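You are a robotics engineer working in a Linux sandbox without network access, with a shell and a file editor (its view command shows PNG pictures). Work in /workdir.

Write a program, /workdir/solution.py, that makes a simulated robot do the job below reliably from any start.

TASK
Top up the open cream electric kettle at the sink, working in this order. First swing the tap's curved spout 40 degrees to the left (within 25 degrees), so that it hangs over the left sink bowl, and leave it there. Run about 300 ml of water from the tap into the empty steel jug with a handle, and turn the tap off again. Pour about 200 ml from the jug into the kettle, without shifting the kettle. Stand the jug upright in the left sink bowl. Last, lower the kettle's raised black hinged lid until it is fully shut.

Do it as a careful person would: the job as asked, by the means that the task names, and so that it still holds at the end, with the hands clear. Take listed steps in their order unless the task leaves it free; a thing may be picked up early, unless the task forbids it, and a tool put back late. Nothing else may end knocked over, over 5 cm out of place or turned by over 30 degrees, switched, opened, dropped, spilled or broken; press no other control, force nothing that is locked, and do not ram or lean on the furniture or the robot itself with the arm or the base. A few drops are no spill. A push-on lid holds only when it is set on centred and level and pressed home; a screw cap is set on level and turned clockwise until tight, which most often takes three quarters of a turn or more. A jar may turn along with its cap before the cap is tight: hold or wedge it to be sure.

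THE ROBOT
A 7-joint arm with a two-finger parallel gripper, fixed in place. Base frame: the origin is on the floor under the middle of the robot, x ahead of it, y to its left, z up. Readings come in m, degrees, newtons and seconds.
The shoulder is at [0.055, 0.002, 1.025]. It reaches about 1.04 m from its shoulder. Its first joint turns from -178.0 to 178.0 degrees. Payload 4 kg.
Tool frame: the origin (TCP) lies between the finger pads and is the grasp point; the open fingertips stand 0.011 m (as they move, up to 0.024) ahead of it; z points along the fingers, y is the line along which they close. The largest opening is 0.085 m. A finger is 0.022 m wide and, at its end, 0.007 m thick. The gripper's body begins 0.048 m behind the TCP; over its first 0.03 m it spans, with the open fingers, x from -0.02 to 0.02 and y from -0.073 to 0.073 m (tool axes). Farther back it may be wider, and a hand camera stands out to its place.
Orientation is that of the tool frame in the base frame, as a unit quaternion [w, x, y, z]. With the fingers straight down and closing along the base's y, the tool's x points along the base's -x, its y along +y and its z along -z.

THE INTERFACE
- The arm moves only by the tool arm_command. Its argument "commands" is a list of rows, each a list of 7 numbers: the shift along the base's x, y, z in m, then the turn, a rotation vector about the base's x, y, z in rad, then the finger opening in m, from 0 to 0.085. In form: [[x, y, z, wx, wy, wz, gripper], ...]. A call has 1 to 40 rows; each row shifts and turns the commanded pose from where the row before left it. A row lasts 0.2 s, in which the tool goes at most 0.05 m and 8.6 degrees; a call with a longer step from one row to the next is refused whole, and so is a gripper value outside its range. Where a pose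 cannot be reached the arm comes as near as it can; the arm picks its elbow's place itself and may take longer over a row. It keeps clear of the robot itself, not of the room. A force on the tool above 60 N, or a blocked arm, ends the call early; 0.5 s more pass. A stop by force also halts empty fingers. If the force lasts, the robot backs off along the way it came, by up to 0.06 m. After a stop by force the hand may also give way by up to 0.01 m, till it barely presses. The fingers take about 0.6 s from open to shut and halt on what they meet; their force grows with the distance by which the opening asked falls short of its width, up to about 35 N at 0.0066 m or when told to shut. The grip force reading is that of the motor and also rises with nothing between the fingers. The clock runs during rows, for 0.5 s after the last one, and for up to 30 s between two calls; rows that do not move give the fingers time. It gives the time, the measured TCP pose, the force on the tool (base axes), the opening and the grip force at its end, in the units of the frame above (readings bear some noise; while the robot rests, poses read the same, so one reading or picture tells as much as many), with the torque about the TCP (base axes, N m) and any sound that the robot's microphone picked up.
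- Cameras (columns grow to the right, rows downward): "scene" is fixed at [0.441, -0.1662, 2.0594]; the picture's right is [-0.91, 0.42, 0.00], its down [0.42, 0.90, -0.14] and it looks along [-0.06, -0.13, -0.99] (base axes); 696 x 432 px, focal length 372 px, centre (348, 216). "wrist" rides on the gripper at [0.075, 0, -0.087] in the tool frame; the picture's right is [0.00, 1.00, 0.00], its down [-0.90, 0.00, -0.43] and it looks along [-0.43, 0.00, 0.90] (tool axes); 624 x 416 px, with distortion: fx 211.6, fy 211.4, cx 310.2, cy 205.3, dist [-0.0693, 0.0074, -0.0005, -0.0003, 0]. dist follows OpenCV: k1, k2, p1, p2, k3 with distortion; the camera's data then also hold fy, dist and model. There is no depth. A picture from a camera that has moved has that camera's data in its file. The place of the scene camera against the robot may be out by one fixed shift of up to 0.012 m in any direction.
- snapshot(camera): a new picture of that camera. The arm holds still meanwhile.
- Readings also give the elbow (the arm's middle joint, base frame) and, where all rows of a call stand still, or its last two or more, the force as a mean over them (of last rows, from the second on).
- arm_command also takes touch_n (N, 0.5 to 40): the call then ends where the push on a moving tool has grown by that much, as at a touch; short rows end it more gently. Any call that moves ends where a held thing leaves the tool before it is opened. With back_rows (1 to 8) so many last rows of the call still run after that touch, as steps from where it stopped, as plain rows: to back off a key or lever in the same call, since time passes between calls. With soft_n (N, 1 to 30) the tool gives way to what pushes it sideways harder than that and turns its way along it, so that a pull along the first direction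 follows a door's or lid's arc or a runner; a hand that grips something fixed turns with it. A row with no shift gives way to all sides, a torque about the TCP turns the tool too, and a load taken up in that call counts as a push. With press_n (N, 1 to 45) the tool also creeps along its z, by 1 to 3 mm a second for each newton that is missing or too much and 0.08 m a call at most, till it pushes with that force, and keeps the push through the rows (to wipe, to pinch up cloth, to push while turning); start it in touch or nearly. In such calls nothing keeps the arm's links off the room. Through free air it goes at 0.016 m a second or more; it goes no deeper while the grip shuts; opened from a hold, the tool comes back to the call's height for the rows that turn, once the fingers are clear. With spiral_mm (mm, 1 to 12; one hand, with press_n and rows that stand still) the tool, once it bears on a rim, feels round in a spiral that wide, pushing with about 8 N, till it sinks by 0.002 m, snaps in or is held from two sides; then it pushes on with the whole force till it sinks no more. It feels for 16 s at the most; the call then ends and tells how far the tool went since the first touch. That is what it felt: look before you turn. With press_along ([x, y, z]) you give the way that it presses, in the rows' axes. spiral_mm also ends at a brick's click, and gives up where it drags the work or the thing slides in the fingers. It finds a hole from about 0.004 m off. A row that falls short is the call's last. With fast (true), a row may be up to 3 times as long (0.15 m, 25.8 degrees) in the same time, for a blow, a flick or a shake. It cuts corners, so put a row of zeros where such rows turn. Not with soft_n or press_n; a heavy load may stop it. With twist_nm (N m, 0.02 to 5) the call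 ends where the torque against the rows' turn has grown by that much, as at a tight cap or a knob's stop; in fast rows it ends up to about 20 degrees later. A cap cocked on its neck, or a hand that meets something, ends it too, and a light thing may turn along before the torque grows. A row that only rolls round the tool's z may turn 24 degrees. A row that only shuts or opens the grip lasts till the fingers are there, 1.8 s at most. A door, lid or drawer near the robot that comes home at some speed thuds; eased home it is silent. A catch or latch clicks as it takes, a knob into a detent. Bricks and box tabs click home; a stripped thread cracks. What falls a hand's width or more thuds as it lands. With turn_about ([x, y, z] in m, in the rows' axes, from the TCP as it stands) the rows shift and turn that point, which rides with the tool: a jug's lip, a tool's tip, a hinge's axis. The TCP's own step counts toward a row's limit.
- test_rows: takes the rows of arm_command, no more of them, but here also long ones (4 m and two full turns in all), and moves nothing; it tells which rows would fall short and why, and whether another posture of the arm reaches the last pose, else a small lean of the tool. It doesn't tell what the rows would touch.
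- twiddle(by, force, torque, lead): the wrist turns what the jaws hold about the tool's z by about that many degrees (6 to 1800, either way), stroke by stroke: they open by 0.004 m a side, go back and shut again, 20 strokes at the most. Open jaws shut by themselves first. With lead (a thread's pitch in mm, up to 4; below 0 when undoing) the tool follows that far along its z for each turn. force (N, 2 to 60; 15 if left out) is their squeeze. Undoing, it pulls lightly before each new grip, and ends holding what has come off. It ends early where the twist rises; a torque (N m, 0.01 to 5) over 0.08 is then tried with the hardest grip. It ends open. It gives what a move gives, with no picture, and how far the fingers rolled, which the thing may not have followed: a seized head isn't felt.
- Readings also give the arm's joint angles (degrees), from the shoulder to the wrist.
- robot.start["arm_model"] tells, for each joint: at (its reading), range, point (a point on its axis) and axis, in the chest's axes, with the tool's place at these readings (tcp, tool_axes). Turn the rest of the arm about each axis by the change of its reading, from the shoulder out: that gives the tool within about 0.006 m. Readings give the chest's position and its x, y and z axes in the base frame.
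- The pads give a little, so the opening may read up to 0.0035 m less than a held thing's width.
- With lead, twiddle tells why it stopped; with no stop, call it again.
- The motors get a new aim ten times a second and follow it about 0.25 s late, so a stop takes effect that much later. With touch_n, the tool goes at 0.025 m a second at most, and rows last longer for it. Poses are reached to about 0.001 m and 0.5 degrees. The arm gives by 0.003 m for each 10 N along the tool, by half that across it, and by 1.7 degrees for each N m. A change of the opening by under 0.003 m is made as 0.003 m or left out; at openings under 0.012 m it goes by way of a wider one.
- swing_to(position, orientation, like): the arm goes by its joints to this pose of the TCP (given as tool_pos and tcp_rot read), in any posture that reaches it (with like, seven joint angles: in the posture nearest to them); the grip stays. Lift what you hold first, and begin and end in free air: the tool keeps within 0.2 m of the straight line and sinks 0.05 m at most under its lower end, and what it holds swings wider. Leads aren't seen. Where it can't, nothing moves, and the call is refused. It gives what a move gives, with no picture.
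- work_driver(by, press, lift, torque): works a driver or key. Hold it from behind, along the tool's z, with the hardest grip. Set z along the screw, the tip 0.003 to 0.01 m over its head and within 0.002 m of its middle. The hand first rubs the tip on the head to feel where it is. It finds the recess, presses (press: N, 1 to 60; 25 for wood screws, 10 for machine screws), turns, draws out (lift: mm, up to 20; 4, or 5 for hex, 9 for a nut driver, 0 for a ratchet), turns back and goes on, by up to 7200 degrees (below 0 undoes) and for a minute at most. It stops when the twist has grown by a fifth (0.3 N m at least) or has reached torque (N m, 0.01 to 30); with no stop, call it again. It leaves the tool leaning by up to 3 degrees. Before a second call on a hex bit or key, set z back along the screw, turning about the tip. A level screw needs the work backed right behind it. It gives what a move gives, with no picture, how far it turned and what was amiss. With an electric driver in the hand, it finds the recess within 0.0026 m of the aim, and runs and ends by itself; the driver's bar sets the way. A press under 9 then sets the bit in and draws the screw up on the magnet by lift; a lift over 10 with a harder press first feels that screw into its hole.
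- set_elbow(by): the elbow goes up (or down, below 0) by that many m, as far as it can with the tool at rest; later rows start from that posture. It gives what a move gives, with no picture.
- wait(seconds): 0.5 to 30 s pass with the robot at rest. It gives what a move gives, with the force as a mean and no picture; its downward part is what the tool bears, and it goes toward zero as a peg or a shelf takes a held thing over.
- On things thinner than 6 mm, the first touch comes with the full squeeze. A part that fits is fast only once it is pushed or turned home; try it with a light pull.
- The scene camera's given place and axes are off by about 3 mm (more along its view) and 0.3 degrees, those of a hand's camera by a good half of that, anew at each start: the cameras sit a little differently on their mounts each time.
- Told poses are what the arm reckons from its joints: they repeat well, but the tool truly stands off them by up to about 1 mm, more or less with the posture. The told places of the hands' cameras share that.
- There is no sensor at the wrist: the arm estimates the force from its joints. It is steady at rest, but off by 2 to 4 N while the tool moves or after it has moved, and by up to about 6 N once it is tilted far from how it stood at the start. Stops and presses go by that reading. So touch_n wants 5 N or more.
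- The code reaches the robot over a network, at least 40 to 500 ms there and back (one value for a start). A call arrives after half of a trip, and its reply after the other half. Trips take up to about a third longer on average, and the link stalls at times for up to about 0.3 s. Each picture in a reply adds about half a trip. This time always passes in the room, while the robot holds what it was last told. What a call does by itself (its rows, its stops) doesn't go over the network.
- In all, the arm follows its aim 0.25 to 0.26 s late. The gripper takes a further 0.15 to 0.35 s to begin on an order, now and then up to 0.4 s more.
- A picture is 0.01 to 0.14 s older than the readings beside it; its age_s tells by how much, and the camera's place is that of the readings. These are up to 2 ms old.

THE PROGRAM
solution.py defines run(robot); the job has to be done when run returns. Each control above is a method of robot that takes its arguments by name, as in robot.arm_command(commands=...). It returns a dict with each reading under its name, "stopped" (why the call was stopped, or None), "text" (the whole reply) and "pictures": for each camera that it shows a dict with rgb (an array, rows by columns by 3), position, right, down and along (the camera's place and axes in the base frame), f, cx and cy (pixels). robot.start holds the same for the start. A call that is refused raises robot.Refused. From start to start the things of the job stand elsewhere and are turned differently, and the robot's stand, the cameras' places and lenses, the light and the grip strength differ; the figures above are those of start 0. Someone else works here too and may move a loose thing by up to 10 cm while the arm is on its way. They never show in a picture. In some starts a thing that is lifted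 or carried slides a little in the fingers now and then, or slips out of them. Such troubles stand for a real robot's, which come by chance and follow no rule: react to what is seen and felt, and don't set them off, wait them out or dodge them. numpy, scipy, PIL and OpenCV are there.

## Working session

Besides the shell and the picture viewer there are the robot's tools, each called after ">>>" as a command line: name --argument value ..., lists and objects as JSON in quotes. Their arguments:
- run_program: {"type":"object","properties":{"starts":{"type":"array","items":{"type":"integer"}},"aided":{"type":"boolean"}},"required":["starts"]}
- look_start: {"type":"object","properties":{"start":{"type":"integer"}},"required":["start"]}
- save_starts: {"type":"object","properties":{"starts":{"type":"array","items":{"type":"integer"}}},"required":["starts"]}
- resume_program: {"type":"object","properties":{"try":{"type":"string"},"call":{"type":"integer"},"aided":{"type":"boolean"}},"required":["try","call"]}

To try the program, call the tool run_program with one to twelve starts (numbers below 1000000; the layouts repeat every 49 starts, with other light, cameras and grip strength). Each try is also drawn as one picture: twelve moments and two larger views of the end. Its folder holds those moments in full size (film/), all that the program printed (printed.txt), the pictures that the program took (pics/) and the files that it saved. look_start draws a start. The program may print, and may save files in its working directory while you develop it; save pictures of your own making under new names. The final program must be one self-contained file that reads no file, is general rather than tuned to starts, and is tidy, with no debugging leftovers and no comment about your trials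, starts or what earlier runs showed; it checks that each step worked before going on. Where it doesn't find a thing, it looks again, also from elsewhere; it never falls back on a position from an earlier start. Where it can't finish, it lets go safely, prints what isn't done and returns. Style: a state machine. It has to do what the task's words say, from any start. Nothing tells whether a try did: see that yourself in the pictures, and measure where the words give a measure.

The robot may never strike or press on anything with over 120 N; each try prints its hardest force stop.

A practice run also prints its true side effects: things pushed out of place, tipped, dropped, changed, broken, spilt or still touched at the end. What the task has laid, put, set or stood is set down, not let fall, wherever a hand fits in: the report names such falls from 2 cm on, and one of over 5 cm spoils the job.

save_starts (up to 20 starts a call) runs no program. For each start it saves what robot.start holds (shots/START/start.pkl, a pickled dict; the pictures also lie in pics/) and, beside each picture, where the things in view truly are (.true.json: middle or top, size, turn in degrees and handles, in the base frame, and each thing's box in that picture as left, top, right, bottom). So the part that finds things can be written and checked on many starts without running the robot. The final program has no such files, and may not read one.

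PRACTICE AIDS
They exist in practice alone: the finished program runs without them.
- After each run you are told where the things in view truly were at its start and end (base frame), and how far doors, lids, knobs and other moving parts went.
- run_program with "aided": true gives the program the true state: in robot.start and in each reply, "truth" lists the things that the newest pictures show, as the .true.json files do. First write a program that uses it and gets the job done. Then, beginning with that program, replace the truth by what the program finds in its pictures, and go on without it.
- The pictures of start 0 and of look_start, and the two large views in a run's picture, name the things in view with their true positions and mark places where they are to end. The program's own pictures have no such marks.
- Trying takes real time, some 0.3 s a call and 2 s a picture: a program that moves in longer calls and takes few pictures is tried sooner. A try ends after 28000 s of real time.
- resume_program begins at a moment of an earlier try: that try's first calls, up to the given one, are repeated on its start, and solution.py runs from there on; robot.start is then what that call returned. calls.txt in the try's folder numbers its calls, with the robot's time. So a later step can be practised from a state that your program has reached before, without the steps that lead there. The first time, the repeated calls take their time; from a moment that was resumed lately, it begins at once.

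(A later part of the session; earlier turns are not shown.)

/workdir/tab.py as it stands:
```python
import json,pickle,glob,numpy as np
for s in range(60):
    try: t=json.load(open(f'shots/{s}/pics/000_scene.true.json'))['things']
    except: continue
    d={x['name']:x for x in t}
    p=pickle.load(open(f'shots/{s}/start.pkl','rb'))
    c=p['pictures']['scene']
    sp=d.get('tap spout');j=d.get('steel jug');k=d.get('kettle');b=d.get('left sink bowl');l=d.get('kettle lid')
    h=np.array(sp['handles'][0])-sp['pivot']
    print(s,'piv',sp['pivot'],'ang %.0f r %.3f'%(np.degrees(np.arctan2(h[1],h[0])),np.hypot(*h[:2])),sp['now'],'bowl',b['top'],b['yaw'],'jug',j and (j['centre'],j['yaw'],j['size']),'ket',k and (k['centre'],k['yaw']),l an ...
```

```bash
cd /workdir; cat > mont.py <<'E'
import sys,cv2,numpy as np
out=sys.argv[1]; cols=int(sys.argv[2]); sc=float(sys.argv[3]); fs=sys.argv[4:]
ims=[cv2.imread(f) for f in fs]
h=max(i.shape[0] for i in ims); w=max(i.shape[1] for i in ims)
H,W=int(h*sc),int(w*sc)
rows=(len(ims)+cols-1)//cols
M=np.zeros((rows*H,cols*W,3),np.uint8)
for k,(i,f) in enumerate(zip(ims,fs)):
    i=cv2.resize(i,None,fx=sc,fy=sc,interpolation=cv2.INTER_AREA if sc<1 else cv2.INTER_CUBIC)[:H,:W]
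    lab=f.replace('shots/','').replace('runs/','').replace('/pics','').replace('.png','')[-32:]
    cv2.putText(i,lab,(3,13),0,0.45,(0,255,255),1)
    M[(k//cols)*H:(k//cols)*H+i.shape[0],(k%cols)*W:(k%cols)*W+i.shape[1]]=i
cv2.imwrite(out,M)
E
mkdir -p v; python3 mont.py v/m1.png 3 0.9 shots/{2,4,7,8,22,24,34,36,42}/pics/000_scene.png; for s in 34 36 17; do cat shots/$s/pics/000_scene.true.json; echo;cat shots/$s/pics/000_wrist.true.json; echo; echo; done; python3 -c "
import pickle
for s in (34,36,5,8):
  d=pickle.load(open(f'shots/{s}/start.pkl','rb')); print(d['text'], {k:v for k,v in d['pictures']['wrist'].items() if k!='rgb'})
"
```

```text
{"time_s": 0.0, "things": [{"name": "tap spout", "centre": [0.688, -0.138, 1.193], "handles": [[0.56, -0.125, 1.185]], "moves": "turns", "axis": [0.0, 0.0, 1.0], "pivot": [0.782, -0.147, 0.893], "now": 0.0, "shut_open": [0.0, 75.0], "box": [180, 186, 296, 284]}, {"name": "steel jug", "centre": [0.521, 0.406, 0.96], "size": [0.151, 0.114, 0.1], "yaw": -88.0, "tilt": 0, "foot_top_z": [0.91, 1.01], "box": [436, 348, 499, 412]}, {"name": "kettle", "centre": [0.412, -0.385, 0.743], "size": [0.219, 0.156, 0.196], "yaw": 56.0, "tilt": 0, "foot_top_z": [0.645, 0.841], "handles": [[0.464, -0.308, 0.758]], "box": [261, 111, 312, 193]}, {"name": "left sink bowl", "top": [0.505, 0.065, 0.645], "size": [0.31, 0.32], "yaw": -90.0}, {"name": "kettle lid", "centre": [0.424, -0.367, 0.901], "handles": [[0.436, -0.35, 0.921]], "moves": "turns", "axis": [-0.83, 0.55, 0.0], "pivot": [0.429, -0.36, 0.844], "now": 81.8, "shut_open": [0.0, 82.0], "box": [258, 128, 301, 155]}, {"name": "spray head", "centre": [0.56, -0.121, 1.056], "handles": [[0.56, -0.121, 1.055]], "moves": "turns", "axis": [1.0, 0.0, 0.0], "pivot": [0.56, -0.125, 1.079], "now": 10.0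, "shut_open": [0.0, 30.0], "box": [285, 207, 303, 225]}, {"name": "teal tongs arm", "centre": [0.735, 0.263, 1.048], "moves": "turns", "axis": [0.47, -0.82, -0.32], "pivot": [0.736, 0.225, 1.147], "now": -3.0, "shut_open": [-3.0, 4.0], "box": [345, 396, 371, 424]}, {"name": "teal tongs", "centre": [0.752, 0.275, 1.042], "size": [0.022, 0.013, 0.255], "yaw": -157.0, "tilt": 27, "foot_top_z": [0.923, 1.161], "box": [337, 391, 362, 432]}, {"name": "steel tongs", "centre": [0.784, 0.208, 1.056], "size": [0.048, 0.036, 0.238], "yaw": -84.0, "tilt": 23, "foot_top_z": [0.935, 1.176], "box": [301, 390, 332, 417]}, {"name": "tongs arm", "centre": [0.78, 0.256, 1.064], "moves": "turns", "axis": [-0.99, -0.07, -0.08], "pivot": [0.777, 0.182, 1.172], "now": -0.0, "shut_open": [0.0, 20.0], "box": [305, 395, 358, 432]}, {"name": "nylon ladle", "centre": [0.788, 0.27, 0.992], "size": [0.072, 0.04, 0.183], "yaw": -10.0, "tilt": 29, "foot_top_z": [0.898, 1.085], "box": [312, 407, 343, 432]}, {"name": "wooden spatula", "centre": [0.828, 0.226, 1.102], "size": [0.038, 0.006, 0.39], "yaw": -113.0, "tilt": 36, "foot_top_z": [0.933, 1.271], "box": [230, 407, 314, 432]}, {"name": "melon baller", "centre": [0.768, 0.317, 0.987], "size": [0.03, 0.017, 0.149], "yaw": -66.0, "tilt": 21, "foot_top_z": [0.911, 1.062]}, {"name": "tap lever", "centre": [0.74, -0.167, 0.967], "handles": [[0.753, -0.202, 1.014]], "moves": "turns", "axis": [0.94, 0.33, 0.0], "pivot": [0.749, -0.157, 0.959], "now": 0.0, "shut_open": [0.0, 50.0], "box": [200, 245, 242, 274]}, {"name": "serving spoon", "centre": [0.779, 0.333, 1.012], "size": [0.044, 0.012, 0.205], "yaw": -74.0, "tilt": 20, "foot_top_z": [0.908, 1.116]}, {"name": "utensil pot", "centre": [0.795, 0.303, 0.969], "size": [0.098, 0.098, 0.118], "yaw": -90.0, "tilt":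 0, "foot_top_z": [0.91, 1.028], "box": [326, 414, 370, 432]}]}
{"time_s": 0.0, "things": [{"name": "tap spout", "centre": [0.688, -0.138, 1.193], "handles": [[0.56, -0.125, 1.185]], "moves": "turns", "axis": [0.0, 0.0, 1.0], "pivot": [0.782, -0.147, 0.893], "now": 0.0, "shut_open": [0.0, 75.0], "box": [-17, 272, 174, 432]}, {"name": "steel jug", "centre": [0.521, 0.406, 0.96], "size": [0.151, 0.114, 0.1], "yaw": -88.0, "tilt": 0, "foot_top_z": [0.91, 1.01], "box": [466, 150, 605, 254]}, {"name": "kettle", "centre": [0.412, -0.385, 0.743], "size": [0.219, 0.156, 0.196], "yaw": 56.0, "tilt": 0, "foot_top_z": [0.645, 0.841], "handles": [[0.464, -0.308, 0.758]], "box": [-17, 56, 147, 150]}, {"name": "left sink bowl", "top": [0.505, 0.065, 0.645], "size": [0.31, 0.32], "yaw": -90.0}, {"name": "kettle lid", "centre": [0.424, -0.367, 0.901], "handles": [[0.436, -0.35, 0.921]], "moves": "turns", "axis": [-0.83, 0.55, 0.0], "pivot": [0.429, -0.36, 0.844], "now": 81.8, "shut_open": [0.0, 82.0], "box": [-18, 84, 68, 159]}, {"name": "spray head", "centre": [0.56, -0.121, 1.056], "handles": [[0.56, -0.121, 1.055]], "moves": "turns", "axis": [1.0, 0.0, 0.0], "pivot": [0.56, -0.125, 1.079], "now": 10.0, "shut_open": [0.0, 30.0], "box": [79, 244, 139, 292]}, {"name": "teal tongs arm", "centre": [0.735, 0.263, 1.048], "moves": "turns", "axis": [0.47, -0.82, -0.32], "pivot": [0.736, 0.225, 1.147], "now": -3.0, "shut_open": [-3.0, 4.0]}, {"name": "teal tongs", "centre": [0.752, 0.275, 1.042], "size": [0.022, 0.013, 0.255], "yaw": -157.0, "tilt": 27, "foot_top_z": [0.923, 1.161]}, {"name": "steel tongs", "centre": [0.784, 0.208, 1.056], "size": [0.048, 0.036, 0.238], "yaw": -84.0, "tilt": 23, "foot_top_z": [0.935, 1.176], "box": [379, 314, 393, 369]}, {"name": "tongs arm", "centre": [0.78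, 0.256, 1.064], "moves": "turns", "axis": [-0.99, -0.07, -0.08], "pivot": [0.777, 0.182, 1.172], "now": -0.0, "shut_open": [0.0, 20.0]}, {"name": "nylon ladle", "centre": [0.788, 0.27, 0.992], "size": [0.072, 0.04, 0.183], "yaw": -10.0, "tilt": 29, "foot_top_z": [0.898, 1.085], "box": [393, 353, 405, 374]}, {"name": "wooden spatula", "centre": [0.828, 0.226, 1.102], "size": [0.038, 0.006, 0.39], "yaw": -113.0, "tilt": 36, "foot_top_z": [0.933, 1.271]}, {"name": "melon baller", "centre": [0.768, 0.317, 0.987], "size": [0.03, 0.017, 0.149], "yaw": -66.0, "tilt": 21, "foot_top_z": [0.911, 1.062], "box": [458, 351, 475, 372]}, {"name": "tap lever", "centre": [0.74, -0.167, 0.967], "handles": [[0.753, -0.202, 1.014]], "moves": "turns", "axis": [0.94, 0.33, 0.0], "pivot": [0.749, -0.157, 0.959], "now": 0.0, "shut_open": [0.0, 50.0]}, {"name": "serving spoon", "centre": [0.779, 0.333, 1.012], "size": [0.044, 0.012, 0.205], "yaw": -74.0, "tilt": 20, "foot_top_z": [0.908, 1.116], "box": [468, 370, 489, 400]}, {"name": "utensil pot", "centre": [0.795, 0.303, 0.969], "size": [0.098, 0.098, 0.118], "yaw": -90.0, "tilt": 0, "foot_top_z": [0.91, 1.028], "box": [388, 296, 465, 371]}]}

{"time_s": 0.0, "things": [{"name": "tap spout", "centre": [0.688, -0.088, 1.193], "handles": [[0.56, -0.075, 1.185]], "moves": "turns", "axis": [0.0, 0.0, 1.0], "pivot": [0.782, -0.097, 0.893], "now": 0.0, "shut_open": [0.0, 75.0], "box": [228, 192, 330, 346]}, {"name": "steel jug", "centre": [0.593, 0.367, 0.96], "size": [0.151, 0.114, 0.1], "yaw": 2.0, "tilt": 0, "foot_top_z": [0.91, 1.01], "box": [509, 303, 593, 395]}, {"name": "kettle", "centre": [0.624, -0.364, 0.743], "size": [0.219, 0.156, 0.196], "yaw": 118.0, "tilt": 0, "foot_top_z": [0.645, 0.841], "handles": [[0.58, -0.282, 0.758]], "box": [129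, 176, 248, 254]}, {"name": "left sink bowl", "top": [0.505, 0.115, 0.645], "size": [0.31, 0.32], "yaw": -90.0}, {"name": "kettle lid", "centre": [0.614, -0.345, 0.901], "handles": [[0.604, -0.326, 0.921]], "moves": "turns", "axis": [-0.88, -0.47, 0.0], "pivot": [0.61, -0.338, 0.844], "now": 81.8, "shut_open": [0.0, 82.0], "box": [175, 166, 201, 228]}, {"name": "spray head", "centre": [0.56, -0.071, 1.056], "handles": [[0.56, -0.071, 1.055]], "moves": "turns", "axis": [1.0, 0.0, 0.0], "pivot": [0.56, -0.075, 1.079], "now": 10.0, "shut_open": [0.0, 30.0], "box": [314, 205, 339, 229]}, {"name": "tap lever", "centre": [0.74, -0.117, 0.967], "handles": [[0.753, -0.152, 1.014]], "moves": "turns", "axis": [0.94, 0.33, 0.0], "pivot": [0.749, -0.107, 0.959], "now": 0.0, "shut_open": [0.0, 50.0], "box": [220, 300, 278, 315]}, {"name": "bottle cap", "centre": [0.837, -0.24, 1.13], "size": [0.032, 0.031, 0.03], "yaw": -84.0, "tilt": 0, "foot_top_z": [1.115, 1.145], "box": [129, 319, 153, 342]}, {"name": "washing-up liquid bottle", "centre": [0.837, -0.24, 1.01], "size": [0.092, 0.05, 0.234], "yaw": -84.0, "tilt": 0, "foot_top_z": [0.893, 1.127], "box": [125, 311, 206, 347]}]}
{"time_s": 0.0, "things": [{"name": "tap spout", "centre": [0.688, -0.088, 1.193], "handles": [[0.56, -0.075, 1.185]], "moves": "turns", "axis": [0.0, 0.0, 1.0], "pivot": [0.782, -0.097, 0.893], "now": 0.0, "shut_open": [0.0, 75.0], "box": [303, 279, 342, 349]}, {"name": "steel jug", "centre": [0.593, 0.367, 0.96], "size": [0.151, 0.114, 0.1], "yaw": 2.0, "tilt": 0, "foot_top_z": [0.91, 1.01], "box": [535, 184, 637, 295]}, {"name": "kettle", "centre": [0.624, -0.364, 0.743], "size": [0.219, 0.156, 0.196], "yaw": 118.0, "tilt": 0, "foot_top_z": [0.645, 0.841], "handles": [[0.58, -0.282, 0.758]], "box": [148, 164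, 239, 236]}, {"name": "left sink bowl", "top": [0.505, 0.115, 0.645], "size": [0.31, 0.32], "yaw": -90.0}, {"name": "kettle lid", "centre": [0.614, -0.345, 0.901], "handles": [[0.604, -0.326, 0.921]], "moves": "turns", "axis": [-0.88, -0.47, 0.0], "pivot": [0.61, -0.338, 0.844], "now": 81.8, "shut_open": [0.0, 82.0], "box": [131, 199, 197, 264]}, {"name": "spray head", "centre": [0.56, -0.071, 1.056], "handles": [[0.56, -0.071, 1.055]], "moves": "turns", "axis": [1.0, 0.0, 0.0], "pivot": [0.56, -0.075, 1.079], "now": 10.0, "shut_open": [0.0, 30.0], "box": [309, 243, 350, 288]}, {"name": "tap lever", "centre": [0.74, -0.117, 0.967], "handles": [[0.753, -0.152, 1.014]], "moves": "turns", "axis": [0.94, 0.33, 0.0], "pivot": [0.749, -0.107, 0.959], "now": 0.0, "shut_open": [0.0, 50.0], "box": [259, 292, 312, 350]}, {"name": "bottle cap", "centre": [0.837, -0.24, 1.13], "size": [0.032, 0.031, 0.03], "yaw": -84.0, "tilt": 0, "foot_top_z": [1.115, 1.145]}, {"name": "washing-up liquid bottle", "centre": [0.837, -0.24, 1.01], "size": [0.092, 0.05, 0.234], "yaw": -84.0, "tilt": 0, "foot_top_z": [0.893, 1.127], "box": [213, 303, 264, 369]}]}

{"time_s": 0.0, "things": [{"name": "tap spout", "centre": [0.425, -0.62, 1.193], "handles": [[0.343, -0.52, 1.185]], "moves": "turns", "axis": [0.0, 0.0, 1.0], "pivot": [0.484, -0.692, 0.893], "now": 0.0, "shut_open": [0.0, 75.0], "box": [380, 122, 467, 213]}, {"name": "steel jug", "centre": [0.773, -0.012, 0.96], "size": [0.151, 0.114, 0.1], "yaw": -103.0, "tilt": 0, "foot_top_z": [0.91, 1.01], "box": [170, 62, 225, 114]}, {"name": "kettle", "centre": [0.057, -0.649, 0.743], "size": [0.219, 0.156, 0.196], "yaw": 120.0, "tilt": 0, "foot_top_z": [0.645, 0.841], "handles": [[0.01, -0.567, 0.758]], "box": [393, 305, 466, 358]}, {"name": "left sink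 bowl", "top": [0.438, -0.346, 0.645], "size": [0.31, 0.32], "yaw": -135.0}, {"name": "kettle lid", "centre": [0.045, -0.63, 0.901], "handles": [[0.035, -0.611, 0.921]], "moves": "turns", "axis": [-0.87, -0.49, 0.0], "pivot": [0.042, -0.623, 0.844], "now": 81.8, "shut_open": [0.0, 82.0], "box": [414, 319, 446, 361]}, {"name": "drain tray", "centre": [0.825, -0.114, 0.923], "size": [0.416, 0.448, 0.055], "yaw": -130.0, "tilt": 0, "foot_top_z": [0.896, 0.951], "box": [133, 0, 331, 171]}, {"name": "teal tongs arm", "centre": [0.792, -0.317, 1.049], "moves": "turns", "axis": [-0.26, -0.91, -0.33], "pivot": [0.765, -0.345, 1.148], "now": -3.0, "shut_open": [-3.0, 4.0], "box": [290, 46, 305, 75]}, {"name": "teal tongs", "centre": [0.813, -0.321, 1.043], "size": [0.022, 0.013, 0.255], "yaw": 157.0, "tilt": 27, "foot_top_z": [0.924, 1.162], "box": [297, 37, 307, 52]}]}
{"time_s": 0.0, "things": [{"name": "tap spout", "centre": [0.425, -0.62, 1.193], "handles": [[0.343, -0.52, 1.185]], "moves": "turns", "axis": [0.0, 0.0, 1.0], "pivot": [0.484, -0.692, 0.893], "now": 0.0, "shut_open": [0.0, 75.0]}, {"name": "steel jug", "centre": [0.773, -0.012, 0.96], "size": [0.151, 0.114, 0.1], "yaw": -103.0, "tilt": 0, "foot_top_z": [0.91, 1.01], "box": [265, 275, 353, 353]}, {"name": "kettle", "centre": [0.057, -0.649, 0.743], "size": [0.219, 0.156, 0.196], "yaw": 120.0, "tilt": 0, "foot_top_z": [0.645, 0.841], "handles": [[0.01, -0.567, 0.758]]}, {"name": "left sink bowl", "top": [0.438, -0.346, 0.645], "size": [0.31, 0.32], "yaw": -135.0}, {"name": "kettle lid", "centre": [0.045, -0.63, 0.901], "handles": [[0.035, -0.611, 0.921]], "moves": "turns", "axis": [-0.87, -0.49, 0.0], "pivot": [0.042, -0.623, 0.844], "now": 81.8, "shut_open": [0.0, 82.0]}, {"name": "drain tray", "centre": [0.825,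 -0.114, 0.923], "size": [0.416, 0.448, 0.055], "yaw": -130.0, "tilt": 0, "foot_top_z": [0.896, 0.951], "box": [146, 184, 406, 350]}, {"name": "teal tongs arm", "centre": [0.792, -0.317, 1.049], "moves": "turns", "axis": [-0.26, -0.91, -0.33], "pivot": [0.765, -0.345, 1.148], "now": -3.0, "shut_open": [-3.0, 4.0]}, {"name": "teal tongs", "centre": [0.813, -0.321, 1.043], "size": [0.022, 0.013, 0.255], "yaw": 157.0, "tilt": 27, "foot_top_z": [0.924, 1.162]}]}

time: 0.0
tool_pos: [0.4892, 0.0879, 1.1293]
tcp_rot: [0.001, -0.001, 1.0, 0.0]
force: [0.0, 0.0, 0.0]
torque: [0.0, 0.0, 0.0]
finger_gap: 0.0851
gripper_force: 0.0
joint angles: [-10.8, 20.4, -34.7, 69.9, 11.5, 93.0, 158.6]
elbow: [0.1989, -0.033, 1.4212]
chest position: [-0.0001, -0.0, 1.0246]
chest axes: [[1.0, 0.0, 0.0], [0.0, 1.0, 0.0], [0.0, 0.0, 1.0]] {'position': array([0.4134, 0.0877, 1.2166]), 'right': array([-0.001 ,  1.    , -0.0018]), 'down': array([0.9021, 0.0017, 0.4316]), 'along': array([ 0.4316, -0.0012, -0.9021]), 'f': 211.6, 'cx': 310.2, 'cy': 205.3, 'fy': 211.4, 'dist': array([-0.0693,  0.0074, -0.0005, -0.0003,  0.    ]), 'model': 'radial', 'age_s': 0.026}
time: 0.0
tool_pos: [0.4917, -0.0895, 1.1294]
tcp_rot: [0.0, 0.0, 1.0, -0.001]
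force: [0.0, 0.0, 0.0]
torque: [0.0, 0.0, 0.0]
finger_gap: 0.0851
gripper_force: 0.0
joint angles: [7.0, 18.1, 28.1, 71.0, -8.3, 92.8, -160.4]
elbow: [0.193, 0.01, 1.4239]
chest position: [-0.0, -0.0001, 1.0247]
chest axes: [[1.0, 0.0, 0.0], [0.0, 1.0, 0.0], [0.0, 0.0, 1.0]] {'position': array([ 0.4171, -0.0896,  1.2168]), 'right': array([-4.0e-04,  1.0e+00, -1.9e-03]), 'down': array([0.9021, 0.0012, 0.4314]), 'along': array([ 0.4314, -0.0015, -0.9021]), 'f': 211.6, 'cx': 310.2, 'cy': 205.3, 'fy': 211.4, 'dist': array([-0.0693,  0.0074, -0.0005, -0.0003,  0.    ]), 'model': 'radial', 'age_s': 0.03}
time: 0.0
tool_pos: [0.3736, 0.0119, 1.1293]
tcp_rot: [0.0, 0.001, 1.0, -0.001]
force: [0.0, 0.0, 0.0]
torque: [0.0, 0.0, 0.0]
finger_gap: 0.0853
gripper_force: 0.1
joint angles: [113.3, -34.5, 65.6, 92.8, 31.8, 101.2, 134.6]
elbow: [0.1607, -0.211, 1.375]
chest position: [-0.0, -0.0, 1.0247]
chest axes: [[1.0, 0.0, 0.0], [0.0, 1.0, 0.0], [0.0, 0.0, 1.0]] {'position': array([0.2975, 0.0128, 1.2165]), 'right': array([ 1.2e-03,  1.0e+00, -6.0e-04]), 'down': array([ 9.018e-01, -8.000e-04,  4.322e-01]), 'along': array([ 0.4322, -0.0011, -0.9018]), 'f': 211.6, 'cx': 310.2, 'cy': 205.3, 'fy': 211.4, 'dist': array([-0.0693,  0.0074, -0.0005, -0.0003,  0.    ]), 'model': 'radial', 'age_s': 0.034}
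time: 0.0
tool_pos: [0.4923, 0.07, 1.1297]
tcp_rot: [0.0, 0.001, 1.0, 0.0]
force: [0.0, 0.0, 0.0]
torque: [0.0, 0.0, 0.0]
finger_gap: 0.0851
gripper_force: 0.1
joint angles: [-11.1, 19.8, -31.0, 69.9, 10.0, 92.9, 162.0]
elbow: [0.196, -0.0332, 1.422]
chest position: [0.0001, 0.0, 1.0251]
chest axes: [[1.0, 0.0, 0.0], [0.0, 1.0, 0.0], [0.0, 0.0, 1.0]] {'position': array([0.417 , 0.0707, 1.2168]), 'right': array([0.0016, 1.    , 0.0017]), 'down': array([ 0.9026, -0.0021,  0.4305]), 'along': array([ 4.305e-01,  8.000e-04, -9.026e-01]), 'f': 211.6, 'cx': 310.2, 'cy': 205.3, 'fy': 211.4, 'dist': array([-0.0693,  0.0074, -0.0005, -0.0003,  0.    ]), 'model': 'radial', 'age_s': 0.035}
```

View /workdir/v/m1.png

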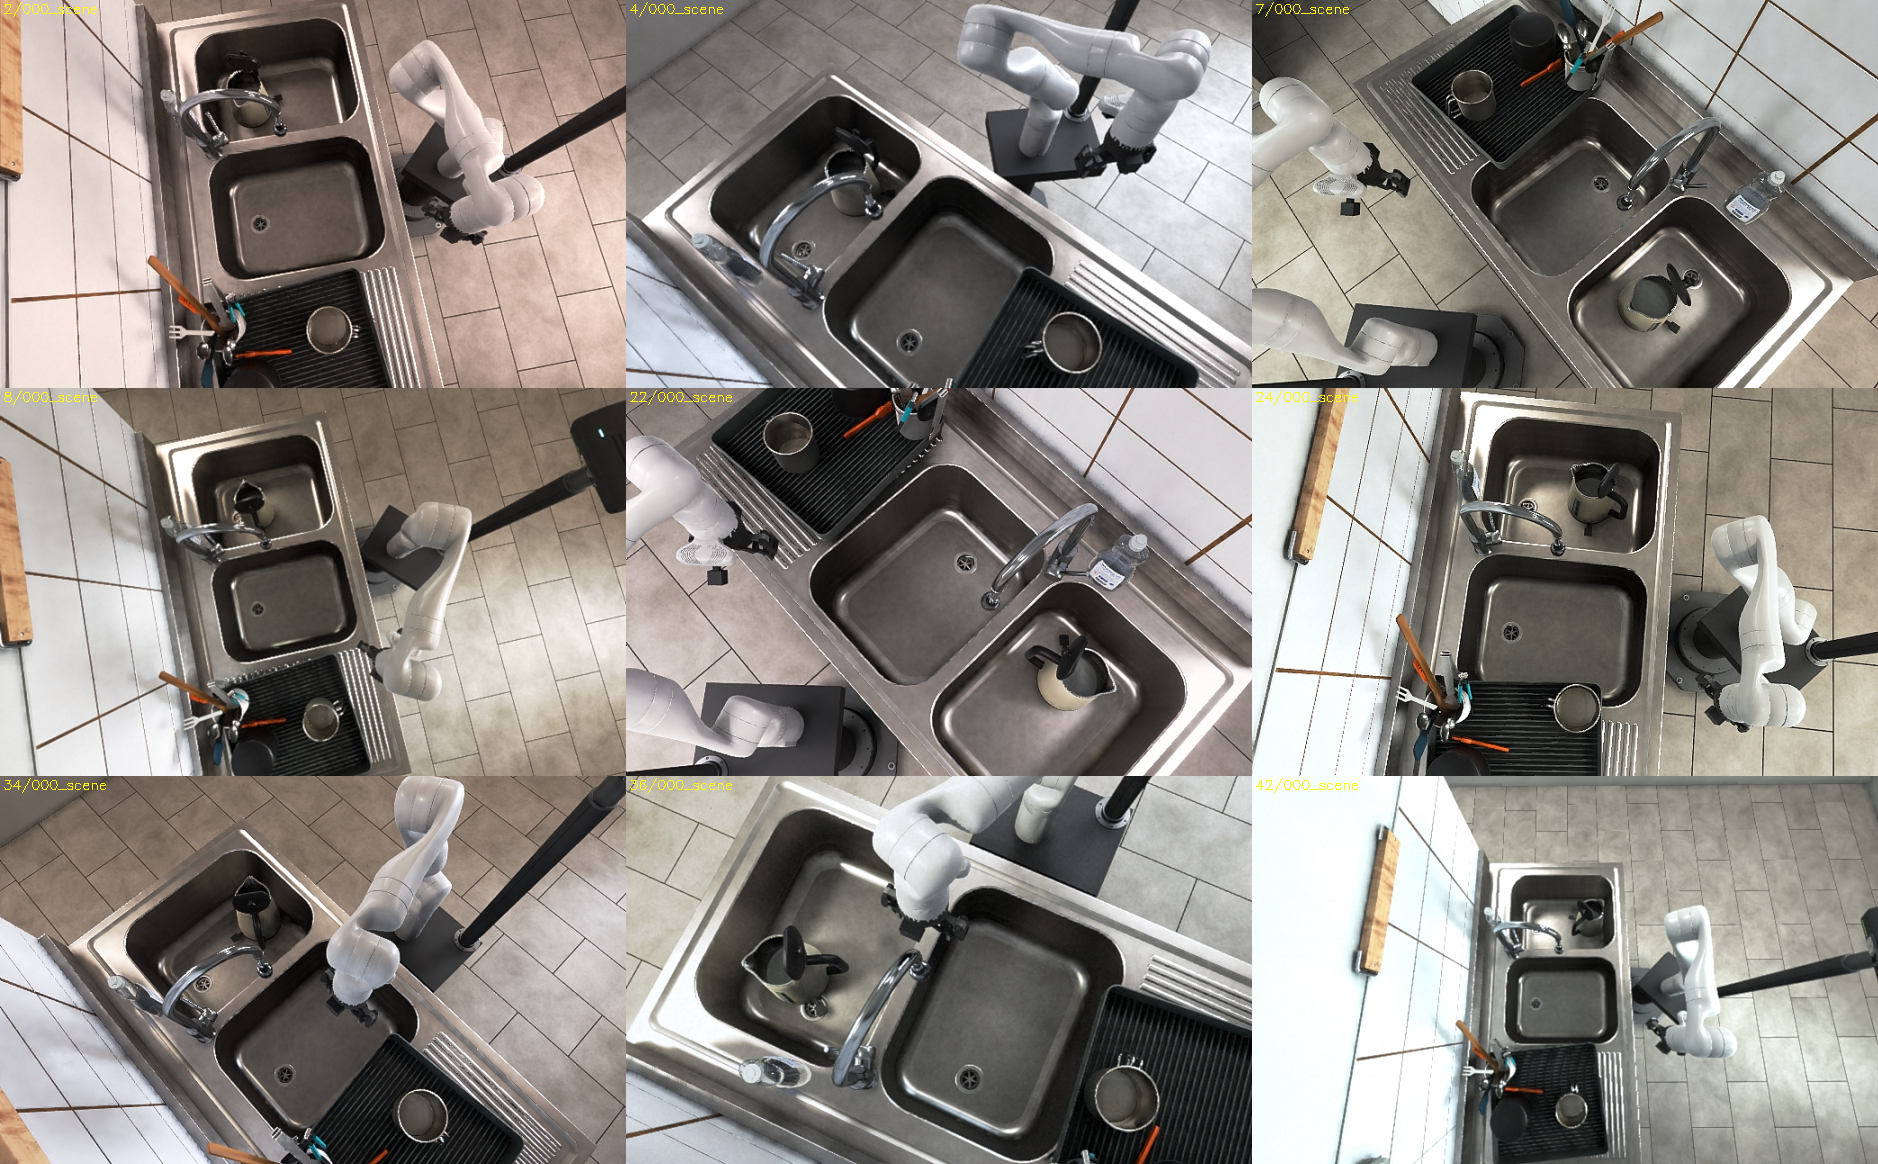

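```bash
cd /workdir; cat > solution.py <<'E'
import numpy as np, json, time, os, sys, pickle
from scipy.spatial.transform import Rotation as Rot
def qR(q): return Rot.from_quat([q[1],q[2],q[3],q[0]]).as_matrix()
CAMP=np.array([0.075,0,-0.087]); CAMR=np.array([[0,1,0],[-0.903,0,-0.43],[-0.43,0,0.903]]).T
def look(eye,target,down_hint):
    a=np.array(target,float)-eye; a/=np.linalg.norm(a)
    d=np.array(down_hint,float); d-=a*(a@d); d/=np.linalg.norm(d)
    r=np.cross(d,a)
    Rc=np.array([r,d,a]).T
    R=Rot.from_matrix(Rc@CAMR.T).as_matrix()
    return np.array(eye)-R@CAMP,R
class A:
    def __init__(s,robot):
        s.r=robot; s.last=robot.start; s.p=np.array(s.last['tool_pos']); s.R=qR(s.last['tcp_rot']); s.g=0.085
    def go(s,p,R=None,g=None,v=0.04,w=7,**k):
        R=s.R if R is None else R; g=s.g if g is None else g
        d=np.array(p)-s.p; rv=Rot.from_matrix(R@s.R.T).as_rotvec()
        n=max(1,int(np.ceil(max(np.linalg.norm(d)/v,np.degrees(np.linalg.norm(rv))/w))))
        t=time.time()
        s.last=s.r.arm_command(commands=[[*(d/n),*(rv/n),g]]*n,**k)
        s.p=np.array(p,float); s.R=R; s.g=g
        print('go',np.round(p,3),'err',np.round(np.array(s.last['tool_pos'])-p,4),s.last['stopped'],list(s.last.get('pictures',{})),'%.1f'%(time.time()-t),s.last['time'],s.last['force'],s.last['joint angles'])
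    def snap(s,c='wrist'):
        t=time.time(); r=s.r.snapshot(camera=c); print('snap',c,'%.1f'%(time.time()-t),r['time']); return r
def run(robot):
    print(os.getcwd(),sys.path, os.path.exists('/workdir/tab.py'))
    print([x for x in dir(robot) if not x.startswith('__')])
    print(robot.start['truth'])
    a=A(robot)
    c=np.array([0.719,-0.064,0.96])
    a.go([0.45,0,1.25])
    print(a.last['text']); print(a.last.keys())
    for eye,dn in [([0.60,-0.064,1.25],[1,0,0]),([0.719,-0.064,1.22],[1,0,0]),([0.53,0.03,1.12],[0,0,-1]),([0.56,-0.17,1.12],[0,0,-1])]:
        dn=[1,0,0] if dn[0] else [0,0,1]
        p,R=look(np.array(eye),c,[1,0,0] if eye[2]>1.2 else [0,0,1]); a.go(p,R); r=a.snap()
    print(r['text']); print(r.get('truth'))
    a.snap('scene')
E
```

```text
(no output)
```

>>> run_program --starts '[0]' --aided true

```text
start 0: the program crashed; ended at 4 s after 3 calls; force stops 0; side effects: none; picture: runs/005_start0/film.png
truly, at the start (base frame, m): tap spout middle [0.46, -0.584, 1.193], turned to 0.0 degrees (shut 0.0, open 75.0); steel jug middle [0.719, -0.064, 0.96], turned 112.0 degrees; kettle middle [0.166, -0.696, 0.743], turned -89.0 degrees; left sink bowl top [0.474, -0.311, 0.645], turned -135.0 degrees; kettle lid middle [0.166, -0.718, 0.901], turned to 81.8 degrees (shut 0.0, open 82.0)
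truly, at the end (base frame, m): tap spout middle [0.46, -0.584, 1.193], turned to 0.0 degrees (shut 0.0, open 75.0); steel jug middle [0.719, -0.064, 0.96], turned 112.0 degrees; kettle middle [0.166, -0.696, 0.743], turned -89.0 degrees; left sink bowl top [0.474, -0.311, 0.645], turned -135.0 degrees; kettle lid middle [0.166, -0.718, 0.901], turned to 81.8 degrees (shut 0.0, open 82.0); drain tray middle [0.808, -0.13, 0.923], turned -130.0 degrees; teal tongs arm middle [0.776, -0.333, 1.048], turned to -3.0 degrees (shut -3.0, open 4.0); teal tongs middle [0.796, -0.337, 1.043], turned 158.0 degrees; tongs arm middle [0.803, -0.37, 1.064], turned to -0.0 degrees (shut 0.0, open 20.0); serving spoon middle [0.857, -0.315, 1.012], turned -119.0 degrees
truly, parts that move: tap spout turns from 0 (shut) to 75 (open) degrees: 0 at the start, 0 to 0 on the way, 0 at the end; kettle lid turns from 0 (shut) to 82 (open) degrees: 81.8 at the start, 81.8 to 81.8 on the way, 81.8 at the end; teal tongs arm turns from -3 (shut) to 4 (open) degrees: -3 at the start, -3 to -3 on the way, -3 at the end; tongs arm turns from 0 (shut) to 20 (open) degrees: -0 at the start, -0 to -0 on the way, -0 at the end
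start']
[{'name': 'tap spout', 'centre': [0.46, -0.584, 1.193], 'handles': [[0.378, -0.484, 1.185]], 'moves': 'turns', 'axis': [0.0, 0.0, 1.0], 'pivot': [0.52, -0.657, 0.893], 'now': 0.0, 'shut_open': [0.0, 75.0]}, {'name': 'steel jug', 'centre': [0.719, -0.064, 0.96], 'size': [0.151, 0.114, 0.1], 'yaw': 112.0, 'tilt': 0, 'foot_top_z': [0.91, 1.01]}, {'name': 'kettle', 'centre': [0.166, -0.696, 0.743], 'size': [0.219, 0.156, 0.196], 'yaw': -89.0, 'tilt': 0, 'foot_top_z': [0.645, 0.841], 'handles': [[0.167, -0.79, 0.758]]}, {'name': 'left sink bowl', 'top': [0.474, -0.311, 0.645], 'size': [0.31, 0.32], 'yaw': -135.0}, {'name': 'kettle lid', 'centre': [0.166, -0.718, 0.901], 'handles': [[0.166, -0.739, 0.921]], 'moves': 'turns', 'axis': [1.0, 0.01, 0.0], 'pivot': [0.166, -0.726, 0.844], 'now': 81.8, 'shut_open': [0.0, 82.0]}]
go [0.45 0.   1.25] err [ 0.0004 -0.0005  0.0004] None [] 2.5 2.0 [0.0, -0.6, -0.1] [-150.4, -20.6, -119.1, 50.6, -20.3, 117.7, -160.0]
time: 2.0
tool_pos: [0.4504, -0.0005, 1.2504]
tcp_rot: [-0.002, -0.001, 1.0, 0.001]
force: [0.0, -0.6, -0.1]
torque: [0.05, -0.03, 0.03]
finger_gap: 0.0853
gripper_force: 0.0
joint angles: [-150.4, -20.6, -119.1, 50.6, -20.3, 117.7, -160.0]
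elbow: [0.186, 0.0892, 1.417]
joints allow a turn about the tool's z of: [10.0, -340.0]
chest position: [-0.0001, 0.0, 1.0247]
chest axes: [[1.0, 0.0, 0.0], [0.0, 1.0, 0.0], [0.0, 0.0, 1.0]]
dict_keys(['stopped', 'text', 'time', 'tool_pos', 'tcp_rot', 'force', 'torque', 'finger_gap', 'gripper_force', 'joint angles', 'elbow', "joints allow a turn about the tool's z of", 'chest position', 'chest axes', 'truth', 'pictures'])
go [ 0.67  -0.064  1.159] err [-0.1136  0.0331  0.0461] None [] 2.2 3.6 [-0.7, -0.4, 0.2] [-175.2, -32.9, -147.0, 33.8, -18.8, 117.7, -164.7]
Traceback (most recent call last):
  File "solution.py", line 35, in run
    p,R=look(np.array(eye),c,[1,0,0] if eye[2]>1.2 else [0,0,1]); a.go(p,R); r=a.snap()
                                                                               ~~~~~~^^
  File "solution.py", line 24, in snap
    t=time.time(); r=s.r.snapshot(camera=c); print('snap',c,'%.1f'%(time.time()-t),r['time']); return r
                                                                                   ~^^^^^^^^
KeyError: 'time'
```

```bash
cd /workdir; head -c 900 runs/005_start0/printed.txt; echo; ls -R runs/005_start0; cat runs/005_start0/calls.txt; python3 -c "
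import pickle,numpy as np
for s in range(0,60):
  d=pickle.load(open(f'shots/{s}/start.pkl','rb')); print(s,d['tool_pos'],d['joint angles'], d['pictures']['wrist']['f'])
" | head -30
```

```text
['Refused', '_answer', '_n', 'start']
[{'name': 'tap spout', 'centre': [0.46, -0.584, 1.193], 'handles': [[0.378, -0.484, 1.185]], 'moves': 'turns', 'axis': [0.0, 0.0, 1.0], 'pivot': [0.52, -0.657, 0.893], 'now': 0.0, 'shut_open': [0.0, 75.0]}, {'name': 'steel jug', 'centre': [0.719, -0.064, 0.96], 'size': [0.151, 0.114, 0.1], 'yaw': 112.0, 'tilt': 0, 'foot_top_z': [0.91, 1.01]}, {'name': 'kettle', 'centre': [0.166, -0.696, 0.743], 'size': [0.219, 0.156, 0.196], 'yaw': -89.0,
runs/005_start0:
calls.txt
film
film.png
pics
printed.txt
solution.py

runs/005_start0/film:
00_0s.png
01_0s.png
02_0s.png
03_0s.png
04_0s.png
05_0s.png
06_4s.png
07_4s.png
08_4s.png
09_4s.png
10_4s.png
11_4s.png

runs/005_start0/pics:
000_scene.json
000_scene.png
000_wrist.json
000_wrist.png
003_wrist.json
003_wrist.png
1 2.0 s arm_command
2 3.6 s arm_command
3 3.7 s snapshot
0 [0.3728, 0.0096, 1.1285] [-111.9, -29.8, -69.6, 90.1, -28.3, 100.1, -140.2] 211.6
1 [0.3734, 0.0061, 1.1291] [-112.3, -29.6, -69.8, 89.9, -28.0, 99.9, -140.0] 211.6
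2 [0.3731, 0.0147, 1.1291] [119.6, -40.9, 60.8, 92.9, 36.8, 106.4, 125.7] 211.6
3 [0.3724, 0.0265, 1.1292] [-108.9, -30.2, -69.1, 90.0, -28.6, 100.3, -142.9] 211.6
4 [0.3732, 0.0113, 1.1294] [119.0, -41.1, 60.7, 92.7, 36.8, 106.5, 126.2] 211.6
5 [0.3736, 0.0119, 1.1293] [113.3, -34.5, 65.6, 92.8, 31.8, 101.2, 134.6] 211.6
6 [0.3723, 0.0259, 1.1291] [111.9, -30.0, 68.6, 92.9, 28.0, 97.9, 138.0] 211.6
7 [0.3725, 0.027, 1.1293] [-108.8, -30.3, -69.1, 90.0, -28.6, 100.3, -142.9] 211.6
8 [0.4923, 0.07, 1.1297] [-11.1, 19.8, -31.0, 69.9, 10.0, 92.9, 162.0] 211.6
9 [0.3736, -0.0064, 1.1288] [-117.2, -33.3, -66.7, 90.0, -31.2, 102.6, -132.9] 211.6
10 [0.3702, 0.0415, 1.1291] [-102.3, -24.5, -73.9, 90.0, -23.7, 96.6, -153.0] 211.6
11 [0.3734, -0.0101, 1.1294] [61.7, 40.4, 123.5, 92.8, -34.8, 108.7, -123.3] 211.6
12 [0.3723, 0.0245, 1.1295] [120.5, -40.1, 61.5, 92.8, 36.0, 105.6, 125.1] 211.6
13 [0.3727, 0.0187, 1.1289] [-110.6, -30.4, -69.2, 90.0, -28.8, 100.5, -141.2] 211.6
14 [0.3727, 0.0199, 1.129] [-110.3, -30.5, -68.9, 90.0, -28.8, 100.6, -141.3] 211.6
15 [0.371, 0.038, 1.1293] [-60.6, 28.3, -104.5, 89.9, 27.6, 96.8, 137.8] 211.6
16 [0.3724, 0.0207, 1.1292] [-110.2, -30.6, -68.9, 90.0, -28.9, 100.6, -141.4] 211.6
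17 [0.4985, -0.0203, 1.1294] [17.9, 18.1, 31.1, 71.3, -9.3, 93.0, -168.6] 211.6
18 [0.3714, 0.0345, 1.1296] [102.9, -18.4, 74.5, 92.9, 17.7, 91.9, 151.6] 211.6
19 [0.3736, 0.007, 1.1292] [-111.1, -28.2, -70.9, 90.0, -26.9, 98.9, -142.0] 211.6
20 [0.3733, -0.0101, 1.1288] [-67.4, 31.3, -106.8, 89.9, 30.1, 98.7, 143.1] 211.6
21 [0.3709, 0.0313, 1.1292] [-112.3, -36.4, -63.9, 90.1, -33.4, 105.1, -136.1] 211.6
22 [0.3736, -0.0011, 1.1293] [-112.1, -27.3, -71.8, 89.9, -26.1, 98.3, -141.6] 211.6
23 [0.3736, 0.0071, 1.1293] [-111.1, -28.4, -70.9, 89.9, -26.8, 98.9, -141.7] 211.6
24 [0.3734, 0.0065, 1.1293] [115.7, -38.4, 62.8, 92.8, 34.7, 104.2, 130.7] 211.6
25 [0.374, -0.0041, 1.1297] [-66.9, 30.3, -106.0, 89.8, 29.4, 98.1, 142.9] 211.6
26 [0.372, 0.0303, 1.1294] [-104.2, -24.2, -74.2, 89.9, -23.4, 96.3, -151.3] 211.6
27 [0.3739, 0.014, 1.1296] [-110.0, -28.5, -70.7, 89.9, -27.2, 99.0, -142.8] 211.6
28 [0.3699, 0.04, 1.129] [-111.0, -36.8, -63.4, 90.1, -33.8, 105.5, -137.1] 211.6
29 [0.3723, 0.0236, 1.1292] [-109.8, -30.8, -68.6, 90.0, -29.1, 100.7, -141.8] 211.6
```

```bash
cd /workdir; cat > kin.py <<'E'
import numpy as np, pickle
from scipy.spatial.transform import Rotation as Rot
def rot(axis,a):
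    x,y,z=axis; c,s=np.cos(a),np.sin(a); K=np.array([[0,-z,y],[z,0,-x],[-y,x,0]])
    return np.eye(3)+s*K+(1-c)*K@K
class Arm:
    def __init__(s,start):
        m=start['arm_model']; s.at=np.radians(m['at']); s.rng=np.radians(m['range'])
        C=np.array(start['chest axes']).T; c=np.array(start['chest position'])
        s.pt=np.array(m['point'])@C.T+c; s.ax=np.array(m['axis'])@C.T; s.ax/=np.linalg.norm(s.ax,axis=1)[:,None]
        s.tcp=C@m['tcp']+c; s.R0=Rot.from_matrix(C@np.array(m['tool_axes']).T).as_matrix()
    def fk(s,q):
        R=np.eye(3); t=np.zeros(3); P=[];A=[]
        for i in range(7):
            P.append(R@s.pt[i]+t); A.append(R@s.ax[i])
            Ri=rot(s.ax[i],q[i]-s.at[i]); t=t+R@(s.pt[i]-Ri@s.pt[i]); R=R@Ri
        return R@s.tcp+t,R@s.R0,np.array(P),np.array(A)
if __name__=='__main__':
    np.set_printoptions(precision=4,suppress=True)
    for k in (0,2,8):
        a=Arm(pickle.load(open(f'shots/{k}/start.pkl','rb')))
        for x in a.fk(np.zeros(7)): print(x)
    print(a.fk(np.radians([-175.2, -32.9, -147.0, 33.8, -18.8, 117.7, -164.7]))[0], np.array([ 0.67,-0.064,1.159])+[-0.1136,0.0331,0.0461])
    print(a.fk(np.radians([0,20,0,70,0,90,0]))[:2])
E
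python3 kin.py
```

```text
[0.0598 0.0013 2.0693]
[[-1. -0. -0.]
 [ 0. -1. -0.]
 [-0. -0.  1.]]
[[ 0.0599  0.      0.8963]
 [ 0.0599 -0.0054  1.0247]
 [ 0.0599 -0.0117  1.2351]
 [ 0.0599 -0.0053  1.4454]
 [ 0.0598  0.001   1.6539]
 [ 0.0598  0.0012  1.7598]
 [ 0.0598  0.0014  1.9272]]
[[ 0.      0.      1.    ]
 [-0.0001  1.      0.    ]
 [ 0.0001 -0.     -1.    ]
 [-0.      1.      0.    ]
 [ 0.     -0.     -1.    ]
 [ 0.      1.     -0.0001]
 [ 0.      0.     -1.    ]]
[0.0601 0.0014 2.0694]
[[-1.      0.0001  0.0002]
 [-0.0001 -1.     -0.    ]
 [ 0.0002 -0.      1.    ]]
[[ 0.06    0.0001  0.8964]
 [ 0.06   -0.0053  1.0248]
 [ 0.0601 -0.0116  1.2352]
 [ 0.0601 -0.0053  1.4456]
 [ 0.0601  0.0011  1.654 ]
 [ 0.0601  0.0012  1.7599]
 [ 0.0601  0.0014  1.9273]]
[[ 0.      0.      1.    ]
 [-0.      1.      0.    ]
 [-0.0001 -0.     -1.    ]
 [-0.      1.     -0.0001]
 [-0.0001 -0.0001 -1.    ]
 [-0.0001  1.     -0.0001]
 [-0.0002  0.     -1.    ]]
[0.06   0.0013 2.0697]
[[-1.      0.     -0.    ]
 [-0.     -1.     -0.0001]
 [-0.     -0.0001  1.    ]]
[[ 0.0601  0.      0.8967]
 [ 0.0601 -0.0054  1.0251]
 [ 0.06   -0.0118  1.2355]
 [ 0.0601 -0.0054  1.4458]
 [ 0.0601  0.001   1.6543]
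 [ 0.06    0.0011  1.7602]
 [ 0.06    0.0013  1.9277]]
[[ 0.      0.      1.    ]
 [ 0.      1.      0.    ]
 [ 0.0001  0.     -1.    ]
 [ 0.      1.      0.    ]
 [ 0.0001  0.0001 -1.    ]
 [ 0.      1.      0.    ]
 [ 0.      0.0001 -1.    ]]
[ 0.5564 -0.0309  1.2047] [ 0.5564 -0.0309  1.2051]
(array([0.5184, 0.0013, 1.111 ]), array([[ 1.    , -0.0001,  0.    ],
       [-0.0001, -1.    , -0.    ],
       [ 0.    ,  0.    , -1.    ]]))
```

```bash
cd /workdir; cat >> kin.py <<'E'
E
cat > dev.py <<'E'
import numpy as np, json, time, os, sys, pickle
from scipy.spatial.transform import Rotation as Rot
from kin import Arm, rot
np.set_printoptions(precision=4,suppress=True,linewidth=200)
def qR(q): return Rot.from_quat([q[1],q[2],q[3],q[0]]).as_matrix()
def Rq(R):
    x,y,z,w=Rot.from_matrix(R).as_quat(); return [w,x,y,z]
def rv(R): return Rot.from_matrix(R).as_rotvec()
CAMP=np.array([0.075,0,-0.087]); CAMR=np.array([[0,1,0],[-0.903,0,-0.43],[-0.43,0,0.903]]).T
def look(eye,target,down_hint):
    eye=np.array(eye,float)
    a=np.array(target,float)-eye; a/=np.linalg.norm(a)
    d=np.array(down_hint,float); d-=a*(a@d); d/=np.linalg.norm(d)
    r=np.cross(d,a)
    R=Rot.from_matrix(np.array([r,d,a]).T@CAMR.T).as_matrix()
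    return eye-R@CAMP,R
def ik(arm,p,R,q0,pref=0.0,it=200):
    q=np.array(q0,float); lo,hi=arm.rng.T
    for k in range(it):
        t,Rt,P,A=arm.fk(q)
        e=np.r_[p-t,0.3*rv(R@Rt.T)]
        J=np.r_[np.cross(A,t-P).T,0.3*A.T]
        Ji=J.T@np.linalg.inv(J@J.T+1e-4*np.eye(6))
        dq=Ji@e
        if pref and k<it*0.7:
            g=-q*np.array([0,0,1,0,.3,0,.1]); g=g-0.5*(2*(q-(lo+hi)/2)/(hi-lo))**11*8
            dq+=pref*(np.eye(7)-Ji@J)@g
        elif np.linalg.norm(e)<1e-4: break
        m=np.abs(dq).max()
        q=np.clip(q+dq*min(1,0.2/m),lo,hi)
    t,Rt,_,_=arm.fk(q)
    return q,np.linalg.norm(np.r_[p-t,0.3*rv(R@Rt.T)])
def natural(arm,p,R):
    w=p-0.31*R[:,2]; az=np.arctan2(w[1],w[0]-0.06); best=None
    for q5,q6,q7 in [(0,70,0),(0,70,100),(0,70,-100),(0,-50,0),(90,60,-90),(-90,60,90)]:
        q,e=ik(arm,p,R,np.r_[az,np.radians([30,0,70,q5,q6,q7])],0.1,100)
        c=e*1000+abs(q[2])+0.2*abs(q[4])+0.1*abs(q[6])
        if best is None or c<best[0]: best=(c,q,e)
    return best[1],best[2]
class Sink:
    def __init__(s,truth):
        d={t['name']:t for t in truth}
        s.o=np.array([*d['tap spout']['pivot'][:2],0]); s.yaw=np.radians(d['left sink bowl']['yaw']+90); s.R=rot([0,0,1],s.yaw)
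    def w(s,p): return s.o+np.array(p,float)@s.R.T
    def d(s,v): return np.array(v,float)@s.R.T
    def l(s,p): return (np.array(p,float)-s.o)@s.R
class A:
    def __init__(s,robot,start=None):
        s.r=robot; s.last=robot.start; s.sync(); s.g=0.085; s.arm=Arm(start or robot.start); s.verbose=True
    def sync(s): s.p=np.array(s.last['tool_pos']); s.R=qR(s.last['tcp_rot'])
    @property
    def q(s): return np.radians(s.last['joint angles'])
    def rep(s,n,p):
        l=s.last
        if s.verbose: print(n,np.round(p,3),'err',np.round(np.array(l['tool_pos'])-p,4),l['stopped'],'t',l['time'],'F',l['force'],'T',l['torque'],'gap',l['finger_gap'],l['gripper_force'],'q',l['joint angles'],[ (k,v) for k,v in l.items() if 'sound' in k or 'heard' in k])
    def go(s,p,R=None,g=None,v=0.04,w=7,still=0,**k):
        R=s.R if R is None else R; g=s.g if g is None else g; p=np.array(p,float)
        d=p-s.p; r=rv(R@s.R.T)
        n=max(1,int(np.ceil(max(np.linalg.norm(d)/v,np.degrees(np.linalg.norm(r))/w))))
        rows=[[*(d/n),*(r/n),g]]*n+[[0,0,0,0,0,0,g]]*still
        for i in range(0,len(rows),40):
            s.last=s.r.arm_command(commands=rows[i:i+40],**k)
            if s.last['stopped']: break
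        s.p=p; s.R=R; s.g=g; s.rep('go',p)
        if s.last['stopped'] or np.linalg.norm(s.last['tool_pos']-p)>0.01: s.sync()
    def swing(s,p,R):
        q,e=natural(s.arm,np.array(p),R)
        if e>0.002: print('no ik',p,e,np.degrees(q)); return False
        try: s.last=s.r.swing_to(position=list(map(float,p)),orientation=list(map(float,Rq(R))),like=list(map(float,np.degrees(q))))
        except s.r.Refused as x: print('refused',x); return False
        s.p=np.array(p,float); s.R=R; s.rep('swing',p); return True
    def snap(s,c='wrist'): return s.r.snapshot(camera=c)
E
cat > solution.py <<'E'
import sys; sys.path.insert(0,'/workdir')
from dev import *
def run(robot):
    a=A(robot); S=Sink(robot.start['truth'])
    def view(eye,tgt,dn=(-1,0,-1)):
        p,R=look(S.w(eye),S.w(tgt),S.d(dn))
        if a.swing(p,R): r=a.snap(); return r
    t0=time.time()
    c=S.l([0.719,-0.064,0.96]); print(c)
    r=view(c+[-0.1,0,0.33],c)
    print(r['text'],r.keys())
    a.snap('scene')
    view(c+[0,0,0.25],c)
    view(c+[-0.17,0,0.12],c)
    view(c+[-0.1,-0.15,0.13],c)
    view([-0.4,0.25,1.25],[-0.1,0,1.05])
    view([-0.33,0.2,1.08],[-0.15,0,1.08])
    view([-0.2,0.2,1.08],[-0.03,0,0.98])
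    view([-0.3,0.21,1.2],[-0.27,0.21,0.65])
    view([-0.4,0.0,1.2],[0,0,1.05])
    a.snap('scene')
    k=S.l([0.166,-0.696,0.841]); print(k)
    view(k+[-0.1,0,0.35],k)
    view(k+[0,0,0.25],k)
    view(k+[-0.15,0.05,0.2],k)
    view(k+[-0.05,0.15,0.2],k)
    view([-0.25,-0.17,1.1],[-0.03,-0.03,0.98])
    view([-0.17,-0.12,1.05],[-0.03,-0.03,0.98])
    a.snap('scene')
    print(time.time()-t0)
E
```

```text
(no output)
```

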